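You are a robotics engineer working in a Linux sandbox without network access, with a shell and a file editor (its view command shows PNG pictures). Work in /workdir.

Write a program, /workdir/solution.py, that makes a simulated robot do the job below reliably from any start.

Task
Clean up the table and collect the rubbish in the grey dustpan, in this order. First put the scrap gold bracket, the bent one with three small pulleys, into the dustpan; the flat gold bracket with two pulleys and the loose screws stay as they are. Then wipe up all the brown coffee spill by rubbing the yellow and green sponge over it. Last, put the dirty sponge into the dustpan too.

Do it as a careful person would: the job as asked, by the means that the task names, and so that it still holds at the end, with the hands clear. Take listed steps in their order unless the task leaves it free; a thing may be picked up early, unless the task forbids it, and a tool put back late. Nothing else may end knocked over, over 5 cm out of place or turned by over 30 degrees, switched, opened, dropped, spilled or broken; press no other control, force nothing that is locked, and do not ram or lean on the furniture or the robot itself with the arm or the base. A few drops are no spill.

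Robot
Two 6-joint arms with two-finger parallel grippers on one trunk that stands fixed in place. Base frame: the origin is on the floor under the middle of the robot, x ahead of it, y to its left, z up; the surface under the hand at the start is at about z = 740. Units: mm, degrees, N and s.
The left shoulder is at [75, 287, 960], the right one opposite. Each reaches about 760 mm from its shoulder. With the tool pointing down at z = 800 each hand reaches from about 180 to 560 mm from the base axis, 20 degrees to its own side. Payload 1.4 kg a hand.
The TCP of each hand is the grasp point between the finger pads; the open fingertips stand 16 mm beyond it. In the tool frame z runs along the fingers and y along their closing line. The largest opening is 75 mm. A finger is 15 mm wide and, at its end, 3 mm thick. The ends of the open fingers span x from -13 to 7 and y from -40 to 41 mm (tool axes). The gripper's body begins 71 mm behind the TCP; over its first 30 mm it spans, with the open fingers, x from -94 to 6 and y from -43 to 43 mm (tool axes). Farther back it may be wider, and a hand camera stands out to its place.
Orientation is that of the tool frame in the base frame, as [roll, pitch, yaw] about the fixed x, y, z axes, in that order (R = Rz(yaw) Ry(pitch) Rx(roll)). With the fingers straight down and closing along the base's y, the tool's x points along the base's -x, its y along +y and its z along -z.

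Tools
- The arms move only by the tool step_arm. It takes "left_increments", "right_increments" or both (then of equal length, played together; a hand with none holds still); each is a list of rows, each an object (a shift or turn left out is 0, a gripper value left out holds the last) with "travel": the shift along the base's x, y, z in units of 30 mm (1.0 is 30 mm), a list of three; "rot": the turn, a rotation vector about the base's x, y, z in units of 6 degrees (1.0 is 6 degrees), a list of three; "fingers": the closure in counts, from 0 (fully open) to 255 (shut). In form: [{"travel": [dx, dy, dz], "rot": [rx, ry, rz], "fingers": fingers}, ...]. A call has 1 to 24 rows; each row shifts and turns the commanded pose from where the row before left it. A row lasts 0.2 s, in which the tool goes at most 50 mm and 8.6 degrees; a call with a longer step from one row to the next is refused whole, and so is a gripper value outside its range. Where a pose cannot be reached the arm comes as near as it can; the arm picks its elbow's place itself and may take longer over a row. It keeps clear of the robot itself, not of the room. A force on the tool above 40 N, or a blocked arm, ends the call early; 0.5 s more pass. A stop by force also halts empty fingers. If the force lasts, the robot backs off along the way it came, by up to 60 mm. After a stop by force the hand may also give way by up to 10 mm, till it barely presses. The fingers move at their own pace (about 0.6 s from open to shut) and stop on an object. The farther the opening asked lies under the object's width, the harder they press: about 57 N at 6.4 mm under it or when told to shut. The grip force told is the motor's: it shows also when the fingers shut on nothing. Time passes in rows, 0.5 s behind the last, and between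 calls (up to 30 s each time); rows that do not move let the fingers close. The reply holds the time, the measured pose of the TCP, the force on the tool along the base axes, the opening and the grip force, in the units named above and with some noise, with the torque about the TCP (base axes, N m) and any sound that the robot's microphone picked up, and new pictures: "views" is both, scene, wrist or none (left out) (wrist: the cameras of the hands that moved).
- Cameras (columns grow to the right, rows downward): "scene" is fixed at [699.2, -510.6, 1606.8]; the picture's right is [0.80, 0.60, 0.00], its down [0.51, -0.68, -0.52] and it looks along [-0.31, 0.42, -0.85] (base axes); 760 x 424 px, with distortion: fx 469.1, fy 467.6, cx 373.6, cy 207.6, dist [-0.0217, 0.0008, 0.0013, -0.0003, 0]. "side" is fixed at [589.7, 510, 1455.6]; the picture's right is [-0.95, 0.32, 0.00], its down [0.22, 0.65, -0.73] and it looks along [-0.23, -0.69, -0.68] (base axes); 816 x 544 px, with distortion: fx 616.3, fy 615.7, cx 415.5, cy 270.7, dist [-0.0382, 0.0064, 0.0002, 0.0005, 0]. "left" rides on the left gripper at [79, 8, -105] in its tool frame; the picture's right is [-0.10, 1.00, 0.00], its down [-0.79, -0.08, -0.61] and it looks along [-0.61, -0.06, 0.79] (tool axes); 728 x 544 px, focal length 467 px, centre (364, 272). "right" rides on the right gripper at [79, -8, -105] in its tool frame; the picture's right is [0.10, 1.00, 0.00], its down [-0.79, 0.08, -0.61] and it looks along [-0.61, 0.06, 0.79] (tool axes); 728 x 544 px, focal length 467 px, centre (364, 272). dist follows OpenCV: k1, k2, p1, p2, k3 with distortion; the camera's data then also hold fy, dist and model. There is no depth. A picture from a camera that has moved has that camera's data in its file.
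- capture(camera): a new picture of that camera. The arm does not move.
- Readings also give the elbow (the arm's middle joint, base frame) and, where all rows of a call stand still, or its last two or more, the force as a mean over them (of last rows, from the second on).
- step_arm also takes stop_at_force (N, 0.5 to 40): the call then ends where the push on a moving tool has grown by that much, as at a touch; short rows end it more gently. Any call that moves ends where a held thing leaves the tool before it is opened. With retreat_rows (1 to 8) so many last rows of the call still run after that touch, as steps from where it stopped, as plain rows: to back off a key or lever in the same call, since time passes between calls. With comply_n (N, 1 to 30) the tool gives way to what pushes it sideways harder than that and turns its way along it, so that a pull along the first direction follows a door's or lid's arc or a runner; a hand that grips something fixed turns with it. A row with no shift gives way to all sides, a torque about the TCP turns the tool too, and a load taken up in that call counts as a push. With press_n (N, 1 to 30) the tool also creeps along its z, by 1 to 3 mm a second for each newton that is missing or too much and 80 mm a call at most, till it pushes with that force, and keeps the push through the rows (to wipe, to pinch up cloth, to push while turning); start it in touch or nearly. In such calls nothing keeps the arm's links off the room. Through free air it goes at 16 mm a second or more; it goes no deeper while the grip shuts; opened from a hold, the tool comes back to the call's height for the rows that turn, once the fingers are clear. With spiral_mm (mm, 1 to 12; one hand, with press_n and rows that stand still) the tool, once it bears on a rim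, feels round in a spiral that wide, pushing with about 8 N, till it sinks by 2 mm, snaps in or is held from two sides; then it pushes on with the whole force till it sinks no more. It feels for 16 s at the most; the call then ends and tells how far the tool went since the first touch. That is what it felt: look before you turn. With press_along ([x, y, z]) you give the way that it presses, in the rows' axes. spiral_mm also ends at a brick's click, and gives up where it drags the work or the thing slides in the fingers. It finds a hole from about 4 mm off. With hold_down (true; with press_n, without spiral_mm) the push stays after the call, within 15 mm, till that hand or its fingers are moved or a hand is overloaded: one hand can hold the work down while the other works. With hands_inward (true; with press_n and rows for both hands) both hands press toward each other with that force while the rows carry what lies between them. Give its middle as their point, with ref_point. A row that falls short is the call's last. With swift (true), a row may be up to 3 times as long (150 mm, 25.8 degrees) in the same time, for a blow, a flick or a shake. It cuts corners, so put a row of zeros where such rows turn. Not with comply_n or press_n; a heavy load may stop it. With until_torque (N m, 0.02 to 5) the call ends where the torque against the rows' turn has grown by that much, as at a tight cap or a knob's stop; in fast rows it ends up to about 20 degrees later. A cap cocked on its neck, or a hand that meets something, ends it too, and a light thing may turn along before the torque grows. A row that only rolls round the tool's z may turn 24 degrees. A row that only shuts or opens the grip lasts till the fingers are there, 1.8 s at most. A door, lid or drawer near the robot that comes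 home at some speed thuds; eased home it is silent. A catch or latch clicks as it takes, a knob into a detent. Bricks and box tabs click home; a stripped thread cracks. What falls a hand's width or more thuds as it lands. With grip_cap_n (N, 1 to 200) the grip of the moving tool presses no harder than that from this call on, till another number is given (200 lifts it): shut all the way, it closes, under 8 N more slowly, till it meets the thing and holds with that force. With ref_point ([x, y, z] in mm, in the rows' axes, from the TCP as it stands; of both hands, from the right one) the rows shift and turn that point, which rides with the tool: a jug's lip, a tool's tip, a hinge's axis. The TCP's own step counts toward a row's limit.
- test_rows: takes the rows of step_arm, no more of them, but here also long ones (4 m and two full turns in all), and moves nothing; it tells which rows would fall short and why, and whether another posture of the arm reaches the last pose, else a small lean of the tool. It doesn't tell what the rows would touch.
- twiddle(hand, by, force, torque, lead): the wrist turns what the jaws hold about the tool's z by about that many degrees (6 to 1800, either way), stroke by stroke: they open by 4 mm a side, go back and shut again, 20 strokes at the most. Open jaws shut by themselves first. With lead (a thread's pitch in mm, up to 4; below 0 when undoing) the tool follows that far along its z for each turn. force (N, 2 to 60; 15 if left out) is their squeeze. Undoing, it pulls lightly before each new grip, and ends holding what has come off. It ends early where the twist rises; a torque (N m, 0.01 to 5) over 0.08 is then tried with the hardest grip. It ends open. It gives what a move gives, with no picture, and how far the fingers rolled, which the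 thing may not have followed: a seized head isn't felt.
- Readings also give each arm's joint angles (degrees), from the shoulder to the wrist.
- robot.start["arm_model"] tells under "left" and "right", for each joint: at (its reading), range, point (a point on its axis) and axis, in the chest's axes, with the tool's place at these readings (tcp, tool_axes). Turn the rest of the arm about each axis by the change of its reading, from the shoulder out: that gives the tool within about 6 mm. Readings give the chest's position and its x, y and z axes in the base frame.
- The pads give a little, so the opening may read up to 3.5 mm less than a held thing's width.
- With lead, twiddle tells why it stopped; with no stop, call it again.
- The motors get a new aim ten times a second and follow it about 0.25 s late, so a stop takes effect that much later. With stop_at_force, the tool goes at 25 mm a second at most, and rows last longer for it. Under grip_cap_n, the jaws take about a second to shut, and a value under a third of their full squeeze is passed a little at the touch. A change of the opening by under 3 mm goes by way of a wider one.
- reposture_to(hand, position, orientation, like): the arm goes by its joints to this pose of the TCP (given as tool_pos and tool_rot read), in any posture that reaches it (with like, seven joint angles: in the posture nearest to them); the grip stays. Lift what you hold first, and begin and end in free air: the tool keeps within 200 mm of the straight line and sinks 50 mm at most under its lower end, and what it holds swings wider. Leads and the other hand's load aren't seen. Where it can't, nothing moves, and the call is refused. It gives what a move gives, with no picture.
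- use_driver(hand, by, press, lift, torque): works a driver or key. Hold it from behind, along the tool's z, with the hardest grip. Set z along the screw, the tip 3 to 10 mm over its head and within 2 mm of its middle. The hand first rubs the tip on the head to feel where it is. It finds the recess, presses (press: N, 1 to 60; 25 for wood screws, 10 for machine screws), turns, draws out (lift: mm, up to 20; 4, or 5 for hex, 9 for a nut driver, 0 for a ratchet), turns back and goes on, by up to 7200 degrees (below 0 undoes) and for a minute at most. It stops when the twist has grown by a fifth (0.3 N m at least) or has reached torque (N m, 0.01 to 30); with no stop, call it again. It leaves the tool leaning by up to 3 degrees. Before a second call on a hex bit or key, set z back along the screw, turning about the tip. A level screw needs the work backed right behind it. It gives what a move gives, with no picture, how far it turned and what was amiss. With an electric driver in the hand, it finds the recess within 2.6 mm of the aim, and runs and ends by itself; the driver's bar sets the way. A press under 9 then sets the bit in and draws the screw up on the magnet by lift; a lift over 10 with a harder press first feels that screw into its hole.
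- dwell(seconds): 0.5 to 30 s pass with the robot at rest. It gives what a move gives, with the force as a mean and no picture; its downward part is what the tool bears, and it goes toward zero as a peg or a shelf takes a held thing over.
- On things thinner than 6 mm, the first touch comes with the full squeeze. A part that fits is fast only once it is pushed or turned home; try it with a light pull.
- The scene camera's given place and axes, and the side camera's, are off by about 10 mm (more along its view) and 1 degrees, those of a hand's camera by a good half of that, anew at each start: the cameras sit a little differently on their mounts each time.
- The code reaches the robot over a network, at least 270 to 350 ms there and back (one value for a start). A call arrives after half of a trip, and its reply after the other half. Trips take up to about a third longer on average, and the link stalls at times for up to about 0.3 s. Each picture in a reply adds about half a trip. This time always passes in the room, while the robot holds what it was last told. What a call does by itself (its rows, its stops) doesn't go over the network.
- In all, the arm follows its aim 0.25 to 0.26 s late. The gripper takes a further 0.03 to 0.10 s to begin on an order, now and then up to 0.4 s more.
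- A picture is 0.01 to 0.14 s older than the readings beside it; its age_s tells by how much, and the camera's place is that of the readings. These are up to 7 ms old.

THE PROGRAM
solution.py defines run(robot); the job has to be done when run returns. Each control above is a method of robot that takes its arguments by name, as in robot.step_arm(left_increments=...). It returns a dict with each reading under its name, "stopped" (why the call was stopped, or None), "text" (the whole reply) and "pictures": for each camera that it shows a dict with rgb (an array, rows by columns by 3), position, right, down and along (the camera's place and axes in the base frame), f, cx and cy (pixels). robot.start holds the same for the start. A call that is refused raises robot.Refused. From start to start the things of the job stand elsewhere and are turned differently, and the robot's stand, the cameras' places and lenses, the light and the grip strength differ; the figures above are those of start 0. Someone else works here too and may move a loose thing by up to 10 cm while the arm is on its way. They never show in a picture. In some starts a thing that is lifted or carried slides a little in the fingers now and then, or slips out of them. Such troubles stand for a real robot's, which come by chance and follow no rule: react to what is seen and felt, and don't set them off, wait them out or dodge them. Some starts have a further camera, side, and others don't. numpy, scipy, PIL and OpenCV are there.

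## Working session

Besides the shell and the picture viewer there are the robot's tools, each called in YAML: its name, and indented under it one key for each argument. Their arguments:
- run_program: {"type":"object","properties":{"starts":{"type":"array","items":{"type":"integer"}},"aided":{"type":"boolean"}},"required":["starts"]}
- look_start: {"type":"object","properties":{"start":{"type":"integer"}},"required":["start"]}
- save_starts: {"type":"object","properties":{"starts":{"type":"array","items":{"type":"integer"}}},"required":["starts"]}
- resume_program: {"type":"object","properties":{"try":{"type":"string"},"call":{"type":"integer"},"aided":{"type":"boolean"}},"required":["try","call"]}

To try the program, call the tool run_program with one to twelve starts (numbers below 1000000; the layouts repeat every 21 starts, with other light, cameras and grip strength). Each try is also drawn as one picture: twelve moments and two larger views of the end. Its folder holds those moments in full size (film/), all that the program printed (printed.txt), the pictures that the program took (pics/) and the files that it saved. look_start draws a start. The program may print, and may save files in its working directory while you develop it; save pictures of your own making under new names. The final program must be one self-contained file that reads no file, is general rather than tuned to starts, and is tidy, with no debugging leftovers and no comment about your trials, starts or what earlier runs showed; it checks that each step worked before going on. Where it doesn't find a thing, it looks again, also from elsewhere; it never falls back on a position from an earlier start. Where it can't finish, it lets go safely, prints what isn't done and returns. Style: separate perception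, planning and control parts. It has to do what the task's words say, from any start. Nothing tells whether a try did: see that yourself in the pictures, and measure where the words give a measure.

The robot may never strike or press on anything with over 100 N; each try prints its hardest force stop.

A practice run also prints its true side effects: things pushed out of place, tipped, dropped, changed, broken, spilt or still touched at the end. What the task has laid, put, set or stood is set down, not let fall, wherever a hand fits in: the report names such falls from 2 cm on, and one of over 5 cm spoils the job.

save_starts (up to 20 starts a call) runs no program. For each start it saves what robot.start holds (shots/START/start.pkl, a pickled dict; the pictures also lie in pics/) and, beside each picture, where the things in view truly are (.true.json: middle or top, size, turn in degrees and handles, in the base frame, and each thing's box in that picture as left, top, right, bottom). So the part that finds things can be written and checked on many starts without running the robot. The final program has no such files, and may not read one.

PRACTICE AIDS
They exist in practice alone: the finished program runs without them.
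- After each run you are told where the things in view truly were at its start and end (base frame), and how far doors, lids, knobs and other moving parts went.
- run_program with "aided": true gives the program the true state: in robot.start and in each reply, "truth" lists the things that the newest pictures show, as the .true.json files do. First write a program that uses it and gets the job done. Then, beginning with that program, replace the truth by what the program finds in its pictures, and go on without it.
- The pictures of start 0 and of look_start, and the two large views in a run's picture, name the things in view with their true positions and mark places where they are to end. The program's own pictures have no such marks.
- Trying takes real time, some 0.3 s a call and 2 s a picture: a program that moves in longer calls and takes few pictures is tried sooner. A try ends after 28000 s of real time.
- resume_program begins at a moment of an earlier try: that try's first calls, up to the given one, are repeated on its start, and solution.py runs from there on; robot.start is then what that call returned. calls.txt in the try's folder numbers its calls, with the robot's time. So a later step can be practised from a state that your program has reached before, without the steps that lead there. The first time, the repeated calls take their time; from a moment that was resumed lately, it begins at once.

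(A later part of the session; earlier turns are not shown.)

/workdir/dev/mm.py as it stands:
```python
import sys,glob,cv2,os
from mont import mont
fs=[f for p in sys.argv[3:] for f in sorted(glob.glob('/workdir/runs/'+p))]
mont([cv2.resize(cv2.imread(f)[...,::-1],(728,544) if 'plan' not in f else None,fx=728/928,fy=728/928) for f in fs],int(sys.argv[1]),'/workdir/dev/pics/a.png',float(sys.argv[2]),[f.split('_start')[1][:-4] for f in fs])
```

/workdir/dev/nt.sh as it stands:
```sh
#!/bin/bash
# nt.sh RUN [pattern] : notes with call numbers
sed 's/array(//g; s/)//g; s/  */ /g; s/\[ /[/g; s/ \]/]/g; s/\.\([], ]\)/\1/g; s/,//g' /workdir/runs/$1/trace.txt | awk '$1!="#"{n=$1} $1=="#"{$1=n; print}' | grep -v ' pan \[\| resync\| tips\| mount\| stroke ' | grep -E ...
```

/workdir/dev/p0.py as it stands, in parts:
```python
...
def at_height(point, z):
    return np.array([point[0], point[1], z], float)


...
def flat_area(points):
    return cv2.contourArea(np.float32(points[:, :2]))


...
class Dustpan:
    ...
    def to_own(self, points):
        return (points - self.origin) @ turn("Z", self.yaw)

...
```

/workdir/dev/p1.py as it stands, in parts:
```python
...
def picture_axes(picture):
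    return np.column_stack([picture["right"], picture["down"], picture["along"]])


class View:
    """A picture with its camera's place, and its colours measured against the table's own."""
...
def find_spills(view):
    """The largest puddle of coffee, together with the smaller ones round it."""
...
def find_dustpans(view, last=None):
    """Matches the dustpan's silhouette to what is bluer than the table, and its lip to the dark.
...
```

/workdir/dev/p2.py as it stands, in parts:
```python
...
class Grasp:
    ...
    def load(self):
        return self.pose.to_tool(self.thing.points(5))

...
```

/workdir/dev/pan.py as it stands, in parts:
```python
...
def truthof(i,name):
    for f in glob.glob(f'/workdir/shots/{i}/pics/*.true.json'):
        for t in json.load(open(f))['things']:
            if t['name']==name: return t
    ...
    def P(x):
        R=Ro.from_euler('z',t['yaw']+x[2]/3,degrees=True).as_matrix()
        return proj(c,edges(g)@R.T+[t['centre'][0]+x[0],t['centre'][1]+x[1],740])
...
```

View /workdir/dev/pics/a.png

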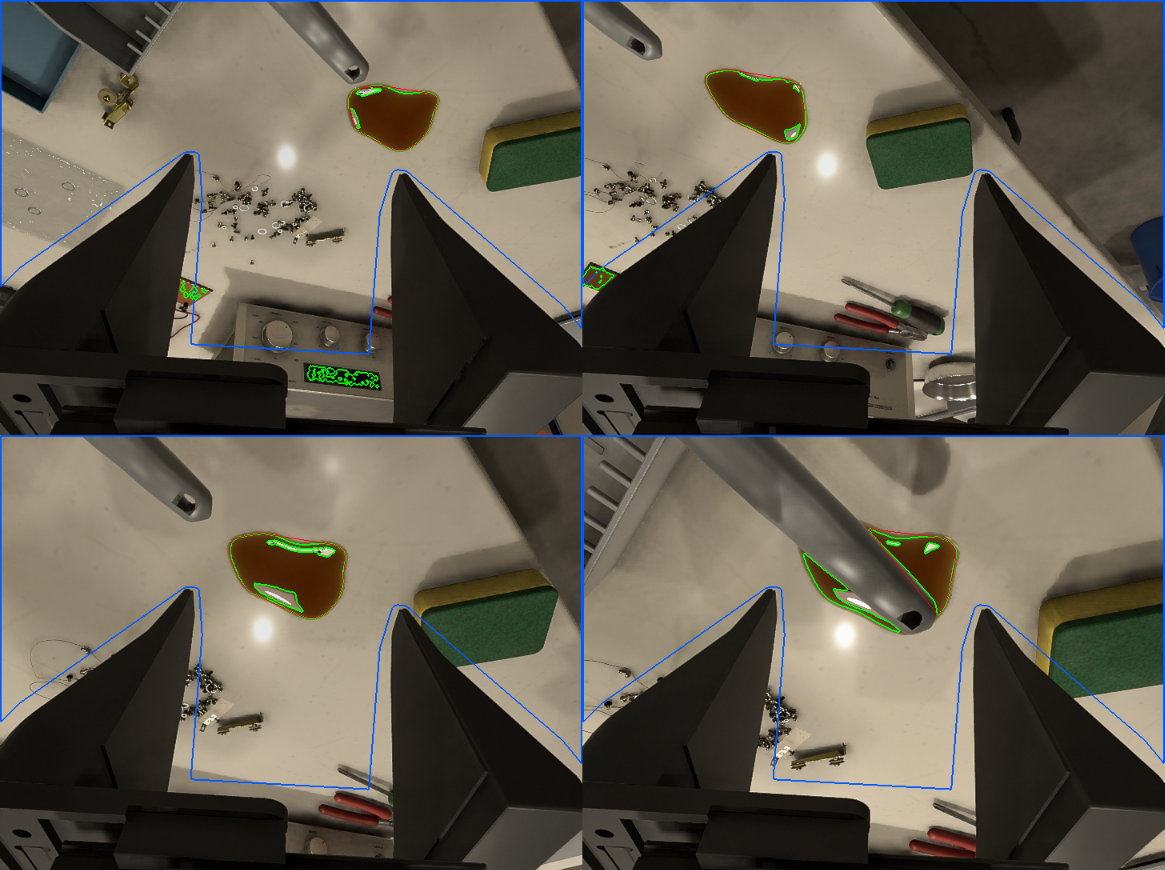

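```bash
cd /workdir/dev; cp pics/a.png pics/b.png; cat ../runs/023_start61/calls.txt | sed -n 130,142p | cut -c1-250; ls ../runs/023_start61/pics | tr '\n' ' '
```

```text
130 208.1 s step_arm
131 209.9 s step_arm
132 211.7 s step_arm
133 213.6 s step_arm
134 215.4 s step_arm
135 217.2 s step_arm
136 219.5 s step_arm
137 220.4 s step_arm
138 224.8 s step_arm
139 226.3 s step_arm
140 227.8 s step_arm
141 229.1 s step_arm
142 233.6 s step_arm
000_left.json 000_left.png 000_right.json 000_right.png 000_scene.json 000_scene.png 000_side.json 000_side.png 001_side.json 001_side.png 002_side.json 002_side.png 006_left.json 006_left.png 008_left.json 008_left.png 011_left.json 011_left.png 014_left.json 014_left.png 018_right.json 018_right.png 021_right.json 021_right.png 023_right.json 023_right.png 026_right.json 026_right.png 029_side.json 029_side.png 030_scene.json 030_scene.png 031_side.json 031_side.png 032_scene.json 032_scene.png 034_right.json 034_right.png 036_side.json 036_side.png 040_right.json 040_right.png 050_right.json 050_right.png 054_right.json 054_right.png 065_right.json 065_right.png 070_right.json 070_right.png 073_right.json 073_right.png 074_side.json 074_side.png 091_side.json 091_side.png 093_right.json 093_right.png 094_side.json 094_side.png 096_scene.json 096_scene.png 100_left.json 100_left.png 101_side.json 101_side.png 105_right.json 105_right.png 109_right.json 109_right.png 120_right.json 120_right.png 127_right.json 127_right.png 129_right.json 129_right.png 166_right.json 166_right.png 173_left.json 173_left.png 177_right.json 177_right.png 178_side.json 178_side.png 179_scene.json 179_scene.png 181_side.json 181_side.png 182_scene.json 182_scene.png 184_right.json 184_right.png 200_side.json 200_side.png 201_scene.json 201_scene.png 203_side.json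 203_side.png 204_scene.json 204_scene.png 206_right.json 206_right.png 208_right.json 208_right.png 
```

```bash
cd /workdir/dev; python mm.py 3 0.6 '023_start61/pics/129_right.png' '023_start61/film/08*' '023_start61/pics/166_right.png' '023_start61/pics/173_left.png' '023_start61/pics/181_side.png' '023_start61/pics/182_scene.png'
```

```text
(no output)
```

View /workdir/dev/pics/a.png

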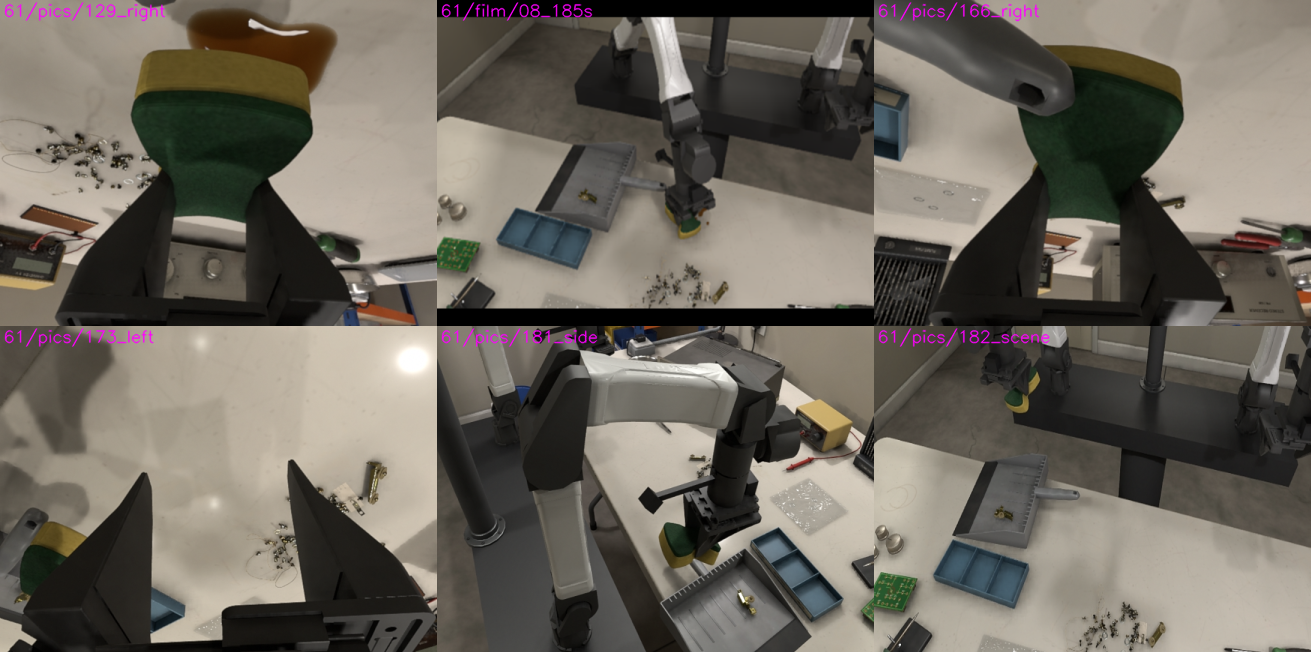

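```bash
cd /workdir/dev; grep -h '^# pan \|PAN' ../runs/023_start61/trace.txt; echo; ./nt.sh 023_start57 'plan|TROUBLE|stains|wipe|set down|tilt|spill' 170; grep -n 'OOR\|out of reach' ../runs/023_start57/trace.txt | cut -c1-290 | head -12
```

```text
# pan [ 393.5 -230.5  740. ] 271.31 8682 0.63 1.42
# pan [ 396.8 -229.4  740. ] 269.97 7515 0.7 1.45
# pan [ 395.8 -227.   740. ] 269.85 8852 0.98 1.45
# pan [ 390.4 -228.4  740. ] 269.89 8666 0.58 1.47
# pan [ 395.6 -229.4  740. ] 269.75 7754 0.65 1.45
# pan [ 397. -229.  740.] 270.22 7299 0.67 1.47
# pan [ 396.5 -229.6  740. ] 270.57 7694 0.66 1.44
# pan [ 393.2 -196.7  740. ] 273.85 5875 0.04 0.11
# pan [ 370.2 -309.   740. ] 276.31 7530 0.88 1.45
# PAN DOUBT
# pan [ 347.2 -374.4  740. ] 15.56 7292 0.69 0.73
# pan [ 370.3 -309.1  740. ] 276.31 8775 0.94 1.44
# pan [ 339.4 -397.3  740. ] 24.07 4343 0.57 0.15
# pan [ 314.5 -386.   740. ] 46.32 7411 0.57 -0.41
# PAN DOUBT
# pan [ 347.7 -373.2  740. ] 15.12 6961 0.56 0.87
# pan [ 367.9 -308.6  740. ] -84.16 8778 0.9 1.43

[487.1 tilt [-0.9 4 0.4] [-6.8 -9.2 0 9.1 6.2 0 0.1 1.4 0 -2.4 1.6 0 -0.3 1.3 0.1]
[487.1 spill left [406.1 -0.6 740]
[505.9 tilt [-0.6 -1 1.2] [-0.9 0.9 0 0.5 -0.8 0 0.3 -0.9 0 0.1 0.9 0 -0.2 -0.3 0.4]
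[505.9 spill right [410.2 15.1 740]
27 plan right bracket open 56.0 cost 11.17 at [564.7 -147.7 757.4] posture [16.1 18.3 8.3 23.5] zxy [40.9 0 -20] thing yaw 220.94 slack 38.24
45 plan right bracket open 56.0 cost 3.27 at [410.8 -294.6 758.8] posture [-1.4 11.8 17.1 55.4] zxy [55.7 -0.3 -20.7] thing yaw 237.67 slack 173.64
56 set down 2.7
68 plan left sponge open 75.0 cost 7.21 at [474.3 125.6 763.6] posture [-20.9 4.9 3.4 34.9] zxy [14.2 0 -6] thing yaw 14.19 slack 62.72
90 wipe 7.68 [[392.3 -41.4 767.7]
120 plan left sponge open 75.0 cost 0.07 at [398.8 153.6 767.7] posture [-24.2 4.9 0 -6.9] zxy [-31 0.6 -4.9] thing yaw -29.95 slack 134.3
127 TROUBLE the right arm did not get where it was sent
127 wipe 7.68 [[392.3 -41.4 767.7]
159 plan left sponge open 75.0 cost 0.07 at [398.8 153.6 767.7] posture [-24.2 4.9 0 -6.9] zxy [-31 0.6 -4.9] thing yaw -29.95 slack 134.3
166 TROUBLE the right arm did not get where it was sent
166 wipe 7.68 [[392.3 -41.4 767.7]
199 plan left sponge open 75.0 cost 0.07 at [398.8 153.6 767.7] posture [-24.2 4.9 0 -6.9] zxy [-31 0.6 -4.9] thing yaw -29.95 slack 134.3
208 stains 0 1.0
208 plan left sponge open 75.0 cost 0.0 at [370.1 -19.7 767.7] posture [-46.1 4.9 0.6 0] zxy [-46 0.6 -4.9] thing yaw -44.95 slack 58.06
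221 set down -5.2
228 plan right sponge open 75.0 cost 12.94 at [387.1 -17.8 763.6] posture [44.3 0.5 6 85.7] zxy [130 0 -6] thing yaw 130.0 slack 74.03
249 plan right sponge open 75.0 cost 12.95 at [318.2 -296.5 768.5] posture [-5.4 2.4 -5.1 -74.7] zxy [-80.2 1 -5.6] thing yaw 279.65 slack 118.05
264 set down -9.5
272 final stains 0 1.0
182:123 r t 203.2 n 19 p [381.4 -26.6 884.3] e [ -6.5 -33.3   8.8] [ 0.3 -0.4 -5. ] f [-7.8 -6.4 -0.8] w 74.8 0.2 sl 11  right hand out of reach, approached as far as the arm can: row 18 (row 18: the arm would meet the other arm; short by 14.0 mm and 2.0 degrees)
184:125 r t 205.4 n 3 p [381.8 -25.4 884.6] e [ -6.1 -32.1   9.1] [ 0.4 -0.5 -4.9] f [-6.1 -6.  -2.6] w 74.8 0.1 sl 11  right hand out of reach, approached as far as the arm can: row 2 (row 2: the arm would meet the other arm; short by 15.0 mm and 2.0 degrees)
186:127 r t 207.8 n 3 p [383.1 -23.6 886.3] e [ -4.8 -30.3  10.8] [ 0.7 -0.8 -4.8] f [-5.5 -5.  -1.8] w 74.8 0.0 sl 11  right hand out of reach, approached as far as the arm can: row 2 (row 2: the arm would meet the other arm; short by 14.0 mm and 2.0 degrees)
250:162 r t 270.9 n 19 p [378.7 -24.  889.3] e [ -9.2 -30.7  11.6] [ 0.2 -0.3 -4.7] f [-8.4 -6.1 -1.6] w 74.8 0.1 sl 10  right hand out of reach, approached as far as the arm can: row 18 (row 18: the arm would meet the other arm; short by 12.0 mm and 2.0 degrees)
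252:164 r t 273.2 n 3 p [379.6 -23.5 889.6] e [ -8.3 -30.2  11.9] [ 0.3 -0.4 -4.7] f [-2.8 -2.6 -0.5] w 74.8 0.1 sl 10  right hand out of reach, approached as far as the arm can: row 2 (row 2: the arm would meet the other arm; short by 14.0 mm and 2.0 degrees)
254:166 r t 275.5 n 3 p [380.6 -22.2 891.9] e [ -7.3 -28.9  14.2] [ 0.5 -0.7 -4.6] f [-2.8 -3.5 -0.8] w 74.8 0.1 sl 10  right hand out of reach, approached as far as the arm can: row 2 (row 2: the arm would meet the other arm; short by 13.0 mm and 2.0 degrees)
319:202 r t 340.1 n 19 p [380.  -23.8 889.3] e [ -7.9 -30.5  11.6] [ 0.2 -0.3 -4.9] f [-5.4 -4.9 -1.1] w 74.8 0.1 sl 10  right hand out of reach, approached as far as the arm can: row 18 (row 18: the arm would meet the other arm; short by 11.0 mm and 2.0 degrees)
321:204 r t 342.4 n 3 p [380.9 -22.6 890. ] e [ -7.  -29.3  12.3] [ 0.4 -0.5 -4.9] f [-1.6 -2.3  0.1] w 74.8 0.0 sl 10  right hand out of reach, approached as far as the arm can: row 2 (row 2: the arm would meet the other arm; short by 14.0 mm and 2.0 degrees)
323:206 r t 344.6 n 3 p [381.9 -21.8 891.4] e [ -6.  -28.5  13.7] [ 0.5 -0.7 -4.8] f [-4.  -4.  -0.8] w 74.8 0.1 sl 10  right hand out of reach, approached as far as the arm can: row 2 (row 2: the arm would meet the other arm; short by 13.0 mm and 2.0 degrees)
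```

```bash
cd /workdir/dev; cat lib.py; cat mock.py; ls ../runs | tr '\n' ' '
```

```text
import os
def note(*a):
    if os.environ.get('V'): print('  #',*a)
exec(''.join(open(f'/workdir/dev/p{i}.py').read() for i in range(4)))
from mont import load,mont
import pickle,glob,time
np.set_printoptions(precision=1,suppress=True,linewidth=200)
def loadlog(run):
    L=pickle.load(open(f'/workdir/runs/{run}/log.pkl','rb'))
    for _,o in L:
        for c in o['pictures'].values(): c['rgb']=cv2.imdecode(c['rgb'],1)
    return L
def shot(o,h): return Shot(o['pictures'][h],Pose(np.array(o[h+'_tool_pos']),turn('xyz',o[h+'_tool_rot'])),o[h+'_width'])
"""python mock.py START[:event,event] ... ; events: slipB slipS slipW slipP moveB moveS movePan noside nosponge film"""
import sys,os,time,traceback,numpy as np,cv2
from mont import load
from pan import truthof
src=open('/workdir/solution.py').read(); import tempfile; os.chdir(tempfile.mkdtemp(prefix='mock'))
import types; S=types.ModuleType('S'); sys.modules['S']=S; exec(compile(src,'/workdir/solution.py','exec'),S.__dict__)
from S import *
np.set_printoptions(precision=0,suppress=True)
class Mock:
    class Refused(Exception): pass
    def __init__(s,i,ev):
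        st=s.st=load(i); s.ev=set(ev); s.n=0; s.hits=0; s.rng=np.random.default_rng(i)
        tp,tb,ts=(truthof(i,n) for n in('dustpan','three pulley bracket','sponge'))
        s.pan=Dustpan(at_height(tp['centre'],740),tp['yaw']); c=st['pictures']['scene']; v=View(c,c['position'],picture_axes(c))
        c=st['pictures'].get('side',c); v=View(c,c['position'],picture_axes(c)); sp=find_spills(v)[0]; off=(sp.centre-[462,18,740]+25)%50-25
        g=Grid(sp.centre[:2]-80,sp.centre[:2]+80,2.0).points().reshape(-1,3); s.dirt=np.array([p for p in g if cv2.pointPolygonTest(np.float32(sp.outline[:,:2]),(float(p[0]),float(p[1])),False)>0])-off
        s.T={'B':Thing(np.array(tb['centre'],float),tb['yaw']-16,(52,24,27),True,bracket_shape((0,0))),'S':Thing(np.array(ts['centre'],float),find_sponges(v)[0].yaw,SPONGE_SIZE)}
        s.flat=Thing(sp.centre-off+[168,92,5],90,(60,13,10))
        if 'nosponge' in ev: s.T['S'].centre[1]=1500
        s.cmd={h:Pose(np.array(st[h+'_tool_pos']),turn('xyz',st[h+'_tool_rot'])) for h in('left','right')}; s.pose=dict(s.cmd); s.w={h:75. for h in s.cmd}; s.ask=dict(s.w); s.held={}
        s.mount={h:(s.cmd[h].to_tool(np.array(st['pictures'][h]['position'])),s.cmd[h].rotation.T@picture_axes(st['pictures'][h])) for h in s.cmd}
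        s.reach={h:Reach(at_height(st['arm_model'][h]['point'][0],st['arm_model'][h]['point'][1][2])+st['chest position']) for h in s.cmd}
        s.start=dict(st,**s.reply([n for n in st['pictures'] if not(n=='side' and 'noside' in ev)]))
    def render(s,n):
        c=dict(s.st['pictures'][n])
        if n in s.cmd:
            p=s.pose[n]; A=p.rotation@s.mount[n][1]; c.update(position=p.position+p.rotation@s.mount[n][0],right=A[:,0],down=A[:,1],along=A[:,2])
        v=View.__new__(View); v.origin,v.axes=np.array(c['position']),picture_axes(c); v.focal=np.array([c['f'],c.get('fy',c['f'])]); v.middle=np.array([c['cx'],c['cy']])-.5; v.radial=np.array(c.get('dist',(0,0)))[:2]
        im=np.full(c['rgb'].shape,180,np.uint8); v.visible=np.zeros(im.shape[:2],np.uint8)
        def draw(P,col):
            if ((P-v.origin)@v.axes[:,2]).max()>20: im[v.silhouette(P)>0]=col
        for p,u in zip(s.dirt,v.project(s.dirt).clip(-99,2000)): cv2.circle(im,(int(u[0]),int(u[1])),int(np.clip(2/max(v.pixel_size(p),.1),1,20)),(90,45,12),-1)
        for P,col in zip(s.pan.parts(),((110,116,124),(110,116,124),(45,46,49))): draw(P,col)
        draw(s.flat.points(),(150,135,70))
        for k,t in s.T.items():
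            P=t.points(); [draw(q,(170,155,60) if k=='S' else (150,135,70)) for q in t.parts() or [P]]
            if k=='S': draw(P[1::2],(35,80,50))
        if n in s.cmd:
            for sd in(-1,1): draw(s.pose[n].to_base(finger_points(s.w[n],sd)),(30,30,30))
        c['rgb']=im; return c
    def reply(s,views=(),stopped=None,text=''):
        o={'t':0,'left_ft_force':[0,0,0],'right_ft_force':[0,0,0],'stopped':stopped,'text':text,'pictures':{n:s.render(n) for n in views}}
        for h,p in s.pose.items():
            o.update({h+'_tool_pos':p.position.tolist(),h+'_tool_rot':Rotation.from_matrix(p.rotation).as_euler('xyz',degrees=True).tolist(),h+'_width':s.w[h],h+'_grip_force':10. if h in s.held or s.ask[h]==0 else 0.,h+'_elbow':s.st[h+'_elbow'],h+'_joint angles':[0]*7})
        return o
    def capture(s,camera): s.n+=1; return {'pictures':{camera:s.render(camera)}}
    def reposture_to(s,hand,position,orientation,like): s.cmd[hand]=Pose(np.array(position),turn('xyz',orientation)); return s.reply()
    def once(s,e):
        if e in s.ev: s.ev.remove(e); return True
    def drop(s,h):
        k=s.held.pop(h)[0]; t=s.T[k]; s.fall=getattr(s,'fall',{}); s.fall[k]=int(t.centre[2]-740-t.size[2]/2); t.centre[2]=740+t.size[2]/2; s.w[h]=s.ask[h]
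        if k=='B' and s.fall[k]>20: t.shape=bracket_shape(BRACKET_RESTS[s.rng.integers(4)])
    def step_arm(s,views=None,grip_cap_n=None,**k):
        (key,rows),=k.items(); h=key.split('_')[0]; s.n+=1; assert 1<=len(rows)<=24; assert s.n<2500
        for r in rows:
            d,w=np.array(r.get('travel',[0,0,0]))*30,np.array(r.get('rot',[0,0,0]))*6.
            assert np.linalg.norm(d)<=50 and np.linalg.norm(w)<=8.6
            c=Pose(s.cmd[h].position+d,turn_by(w)@s.cmd[h].rotation)
            if s.reach[h].slack(c)<-10: print('  oor',h,c.position,s.reach[h].posture(c)); return s.reply(text='out of reach')
            s.cmd[h]=c; p=c.shifted(UP*np.clip(s.pose[h].position[2]-c.position[2],-6,6)); body=hand_points(s.w[h])
            if h in s.held: body=np.vstack([body,s.held[h][2]])
            P=p.to_base(body); p=s.pose[h]=p.shifted(UP*max(0,740-P[:,2].min())); P=p.to_base(hand_points(s.w[h]))
            if (s.pan.heights(P)-4>P[:,2]-740).any(): s.hits+=1; note('PANHIT',p.position,hand_points(s.w[h])[np.argmax(s.pan.heights(P)-P[:,2])],(s.pan.heights(P)+740-P[:,2]).max())
            if 'fingers' in r:
                assert isinstance(r['fingers'],int); a=s.ask[h]=75*(1-r['fingers']/255)
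                if h in s.held and a>s.w[h]+8: s.drop(h)
                if h not in s.held:
                    for n,t in s.T.items():
                        if np.linalg.norm(t.centre-p.position)<42 and a<38 and a<s.w[h]-2: s.held[h]=(n,p.to_tool(t.centre),p.to_tool(t.points()),heading(t.yaw)@p.rotation)
                s.w[h]=max(a,24) if h in s.held else a
            for n,t in s.T.items():
                if h not in s.held and np.linalg.norm(t.centre-p.position)<75 and s.once('move'+n): t.centre[:2]+=[-60,-20] if n=='B' else [20,80]; t.yaw+=20
            if h in s.held:
                n,cen,_,ax=s.held[h]; t=s.T[n]; t.centre=p.position+p.rotation@cen; ax=p.rotation@ax; t.yaw=np.degrees(np.arctan2(ax[1],ax[0]))
                low=t.centre[2]<759
                if n=='S' and low and np.linalg.norm(d[:2])>3: s.dirt=s.dirt[(t.inside(s.dirt)<(40 if 'film' in s.ev else 4))]; s.rubbed=1
                if not low and getattr(s,'rubbed',0) and t.centre[2]>790: s.once('film')
                if n=='B' and t.centre[2]>800 and s.once('movePan'): s.pan.origin[:2]+=[10,-80]
                if (t.centre[2]>790 and s.once('slip'+n)) or (n=='S' and low and len(s.dirt)<300 and s.once('slipW')) or (n=='S' and s.pan.holds(t.centre) and s.once('slipP')) or (n=='B' and s.pan.holds(t.centre) and s.once('slipQ')):
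                    s.drop(h); s.cmd[h]=p; return s.reply(stopped='the held thing left the tool')
        return s.reply([h] if views else ())
for a in sys.argv[1:]:
    i,_,ev=a.partition(':'); m=Mock(int(i),ev.split(',')); t0=time.time(); print('==',a)
    try: run(m)
    except Exception: traceback.print_exc(limit=-3)
    print('  calls',m.n,'dirt',len(m.dirt),{k:m.pan.to_own(t.centre)[:2] for k,t in m.T.items()}.__repr__().replace('array',''),'fall',getattr(m,'fall',0),'panhits',m.hits,'unused',m.ev-{''},'%.0fs'%(time.time()-t0))
003_start0 004_start0 004_start21 005_start18 005_start8 006_start21 007_start0 007_start21 008_start10 008_start11 008_start17 008_start2 009_start0 009_start2 009_start3 009_start7 010_start0 011_start0 011_start18 011_start7 012_start0 012_start18 012_start3 012_start8 012_start9 013_start1 013_start12 013_start13 013_start14 013_start19 013_start2 013_start20 013_start4 013_start5 013_start6 014_start43 014_start44 014_start46 014_start47 014_start48 014_start49 015_start43 015_start44 015_start46 015_start47 016_start0 016_start18 016_start46 016_start8 017_start0 017_start18 017_start44 017_start46 018_start18 018_start19 018_start20 018_start46 018_start8 019_start8 020_start46 021_start1 021_start25 021_start29 021_start4 022_start52 022_start53 022_start54 022_start55 022_start56 022_start57 023_start57 023_start58 023_start59 023_start60 023_start61 023_start62 
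```

```bash
cd /workdir/dev; mkdir -p bak/v023; cp p?.py dbg.py bak/v023/; cat ed.py; cat ../runs/02[23]*/trace.txt ../runs/015*/trace.txt | grep '^# pan ' | awk '{print $(NF-1), $NF}' | python -c "
import sys,numpy as np
a=np.loadtxt(sys.stdin); print(len(a)); print(np.percentile(a,[0,2,5,10,25,50,100],axis=0))"
cat > g1.py <<'E'
from lib import *
from pan import truthof
for i in range(21):
    st=load(i); tp=truthof(i,'dustpan'); pan=Dustpan(at_height(tp['centre'],740),tp['yaw']); out=[]
    for n in ('side','scene'):
        if n not in st['pictures']: continue
        c=st['pictures'][n]; v=View(c,c['position'],picture_axes(c)); P=find_dustpans(v); sp=find_spills(v)
        if P and sp:
            o=P[0].to_own(sp[0].outline); out.append((n,o.min(0)[:2].round(),o.max(0)[:2].round(),int(flat_area(o))))
    print(i,pan.origin[:2],round(pan.yaw),*[' '.join(map(str,o)) for o in out])
E
python g1.py
```

```text
def sub(f,a,b):
    s=open(f).read(); assert s.count(a)==1,(f,a,s.count(a)); open(f,'w').write(s.replace(a,b))
def cut(f,a,b,new):
    s=open(f).read(); assert s.count(a)==1,(f,a,s.count(a)); i=s.index(a); j=s.index(b,i+1); open(f,'w').write(s[:i]+new+s[j:])
184
[[ 0.04   -0.99  ]
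 [ 0.3098 -0.4644]
 [ 0.4545  0.116 ]
 [ 0.563   0.609 ]
 [ 0.7     1.035 ]
 [ 0.8     1.33  ]
 [ 0.98    1.48  ]]
0 [ 445. -232.] -90 side [-297.  -27.] [-203.   47.] 4685 scene [-295.  -26.] [-202.   46.] 4332
1 [ 424. -361.] 92 side [328. -84.] [417. -13.] 4322 scene [334. -88.] [428. -17.] 4559
2 [ 421. -310.] -91 side [-389.  -10.] [-292.   64.] 4743 scene [-383.  -11.] [-288.   64.] 4794
3 [ 395. -282.] -90 side [-291.  -28.] [-197.   43.] 4470 scene [-298.  -29.] [-204.   44.] 4582
4 [ 425. -386.] 91 side [309. -77.] [403.  -4.] 4617 scene [306. -75.] [399.  -5.] 4426
5 [ 395. -282.] -90 side [-304.  -24.] [-219.   50.] 4412 scene [-288.  -29.] [-197.   41.] 4323
6 [ 395. -282.] -90 side [-302.  -27.] [-208.   46.] 4585 scene [-284.  -29.] [-192.   42.] 4295
7 [ 395. -232.] -90 side [-293.  -29.] [-202.   41.] 4270 scene [-302.  -28.] [-207.   46.] 4641
8 [ 445. -232.] -90 side [-297.  -23.] [-205.   49.] 4528 scene [-295.  -25.] [-203.   46.] 4430
9 [ 434. -361.] 89 side [285. -56.] [380.  19.] 4659 scene [282. -53.] [375.  19.] 4429
10 [ 426. -273.] 91 side [194. -72.] [284.  -2.] 4321 scene [192. -75.] [284.  -5.] 4337
11 [ 373. -377.] 83 side [351. -23.] [444.  52.] 4523 scene [349. -23.] [440.  48.] 4237
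12 [ 409. -422.] 89 side [445. -81.] [535. -10.] 4412 scene [437. -87.] [527. -18.] 4208
13 [ 445. -232.] -90 side [-291.  -28.] [-198.   44.] 4473 scene [-301.  -26.] [-209.   47.] 4656
14 [ 445. -282.] -90 side [-293.  -27.] [-200.   45.] 4492 scene [-292.  -26.] [-200.   47.] 4445
15 [ 373. -339.] 98 side [ 299. -127.] [391. -60.] 4427 scene [ 300. -122.] [395. -53.] 4663
16 [ 445. -232.] -90 side [-281.  -27.] [-190.   44.] 4299 scene [-292.  -31.] [-199.   43.] 4575
17 [ 445. -232.] -90 side [-289.  -24.] [-197.   49.] 4480 scene [-304.  -29.] [-209.   46.] 4836
18 [ 445. -232.] -90 side [-292.  -24.] [-200.   46.] 4321 scene [-298.  -25.] [-204.   48.] 4600
19 [ 395. -232.] -90 side [-303.  -27.] [-204.   48.] 4854 scene [-293.  -29.] [-196.   45.] 4761
20 [ 426. -257.] -83 side [-315.   28.] [-222.   97.] 4376 scene [-301.   23.] [-212.   91.] 4198
```

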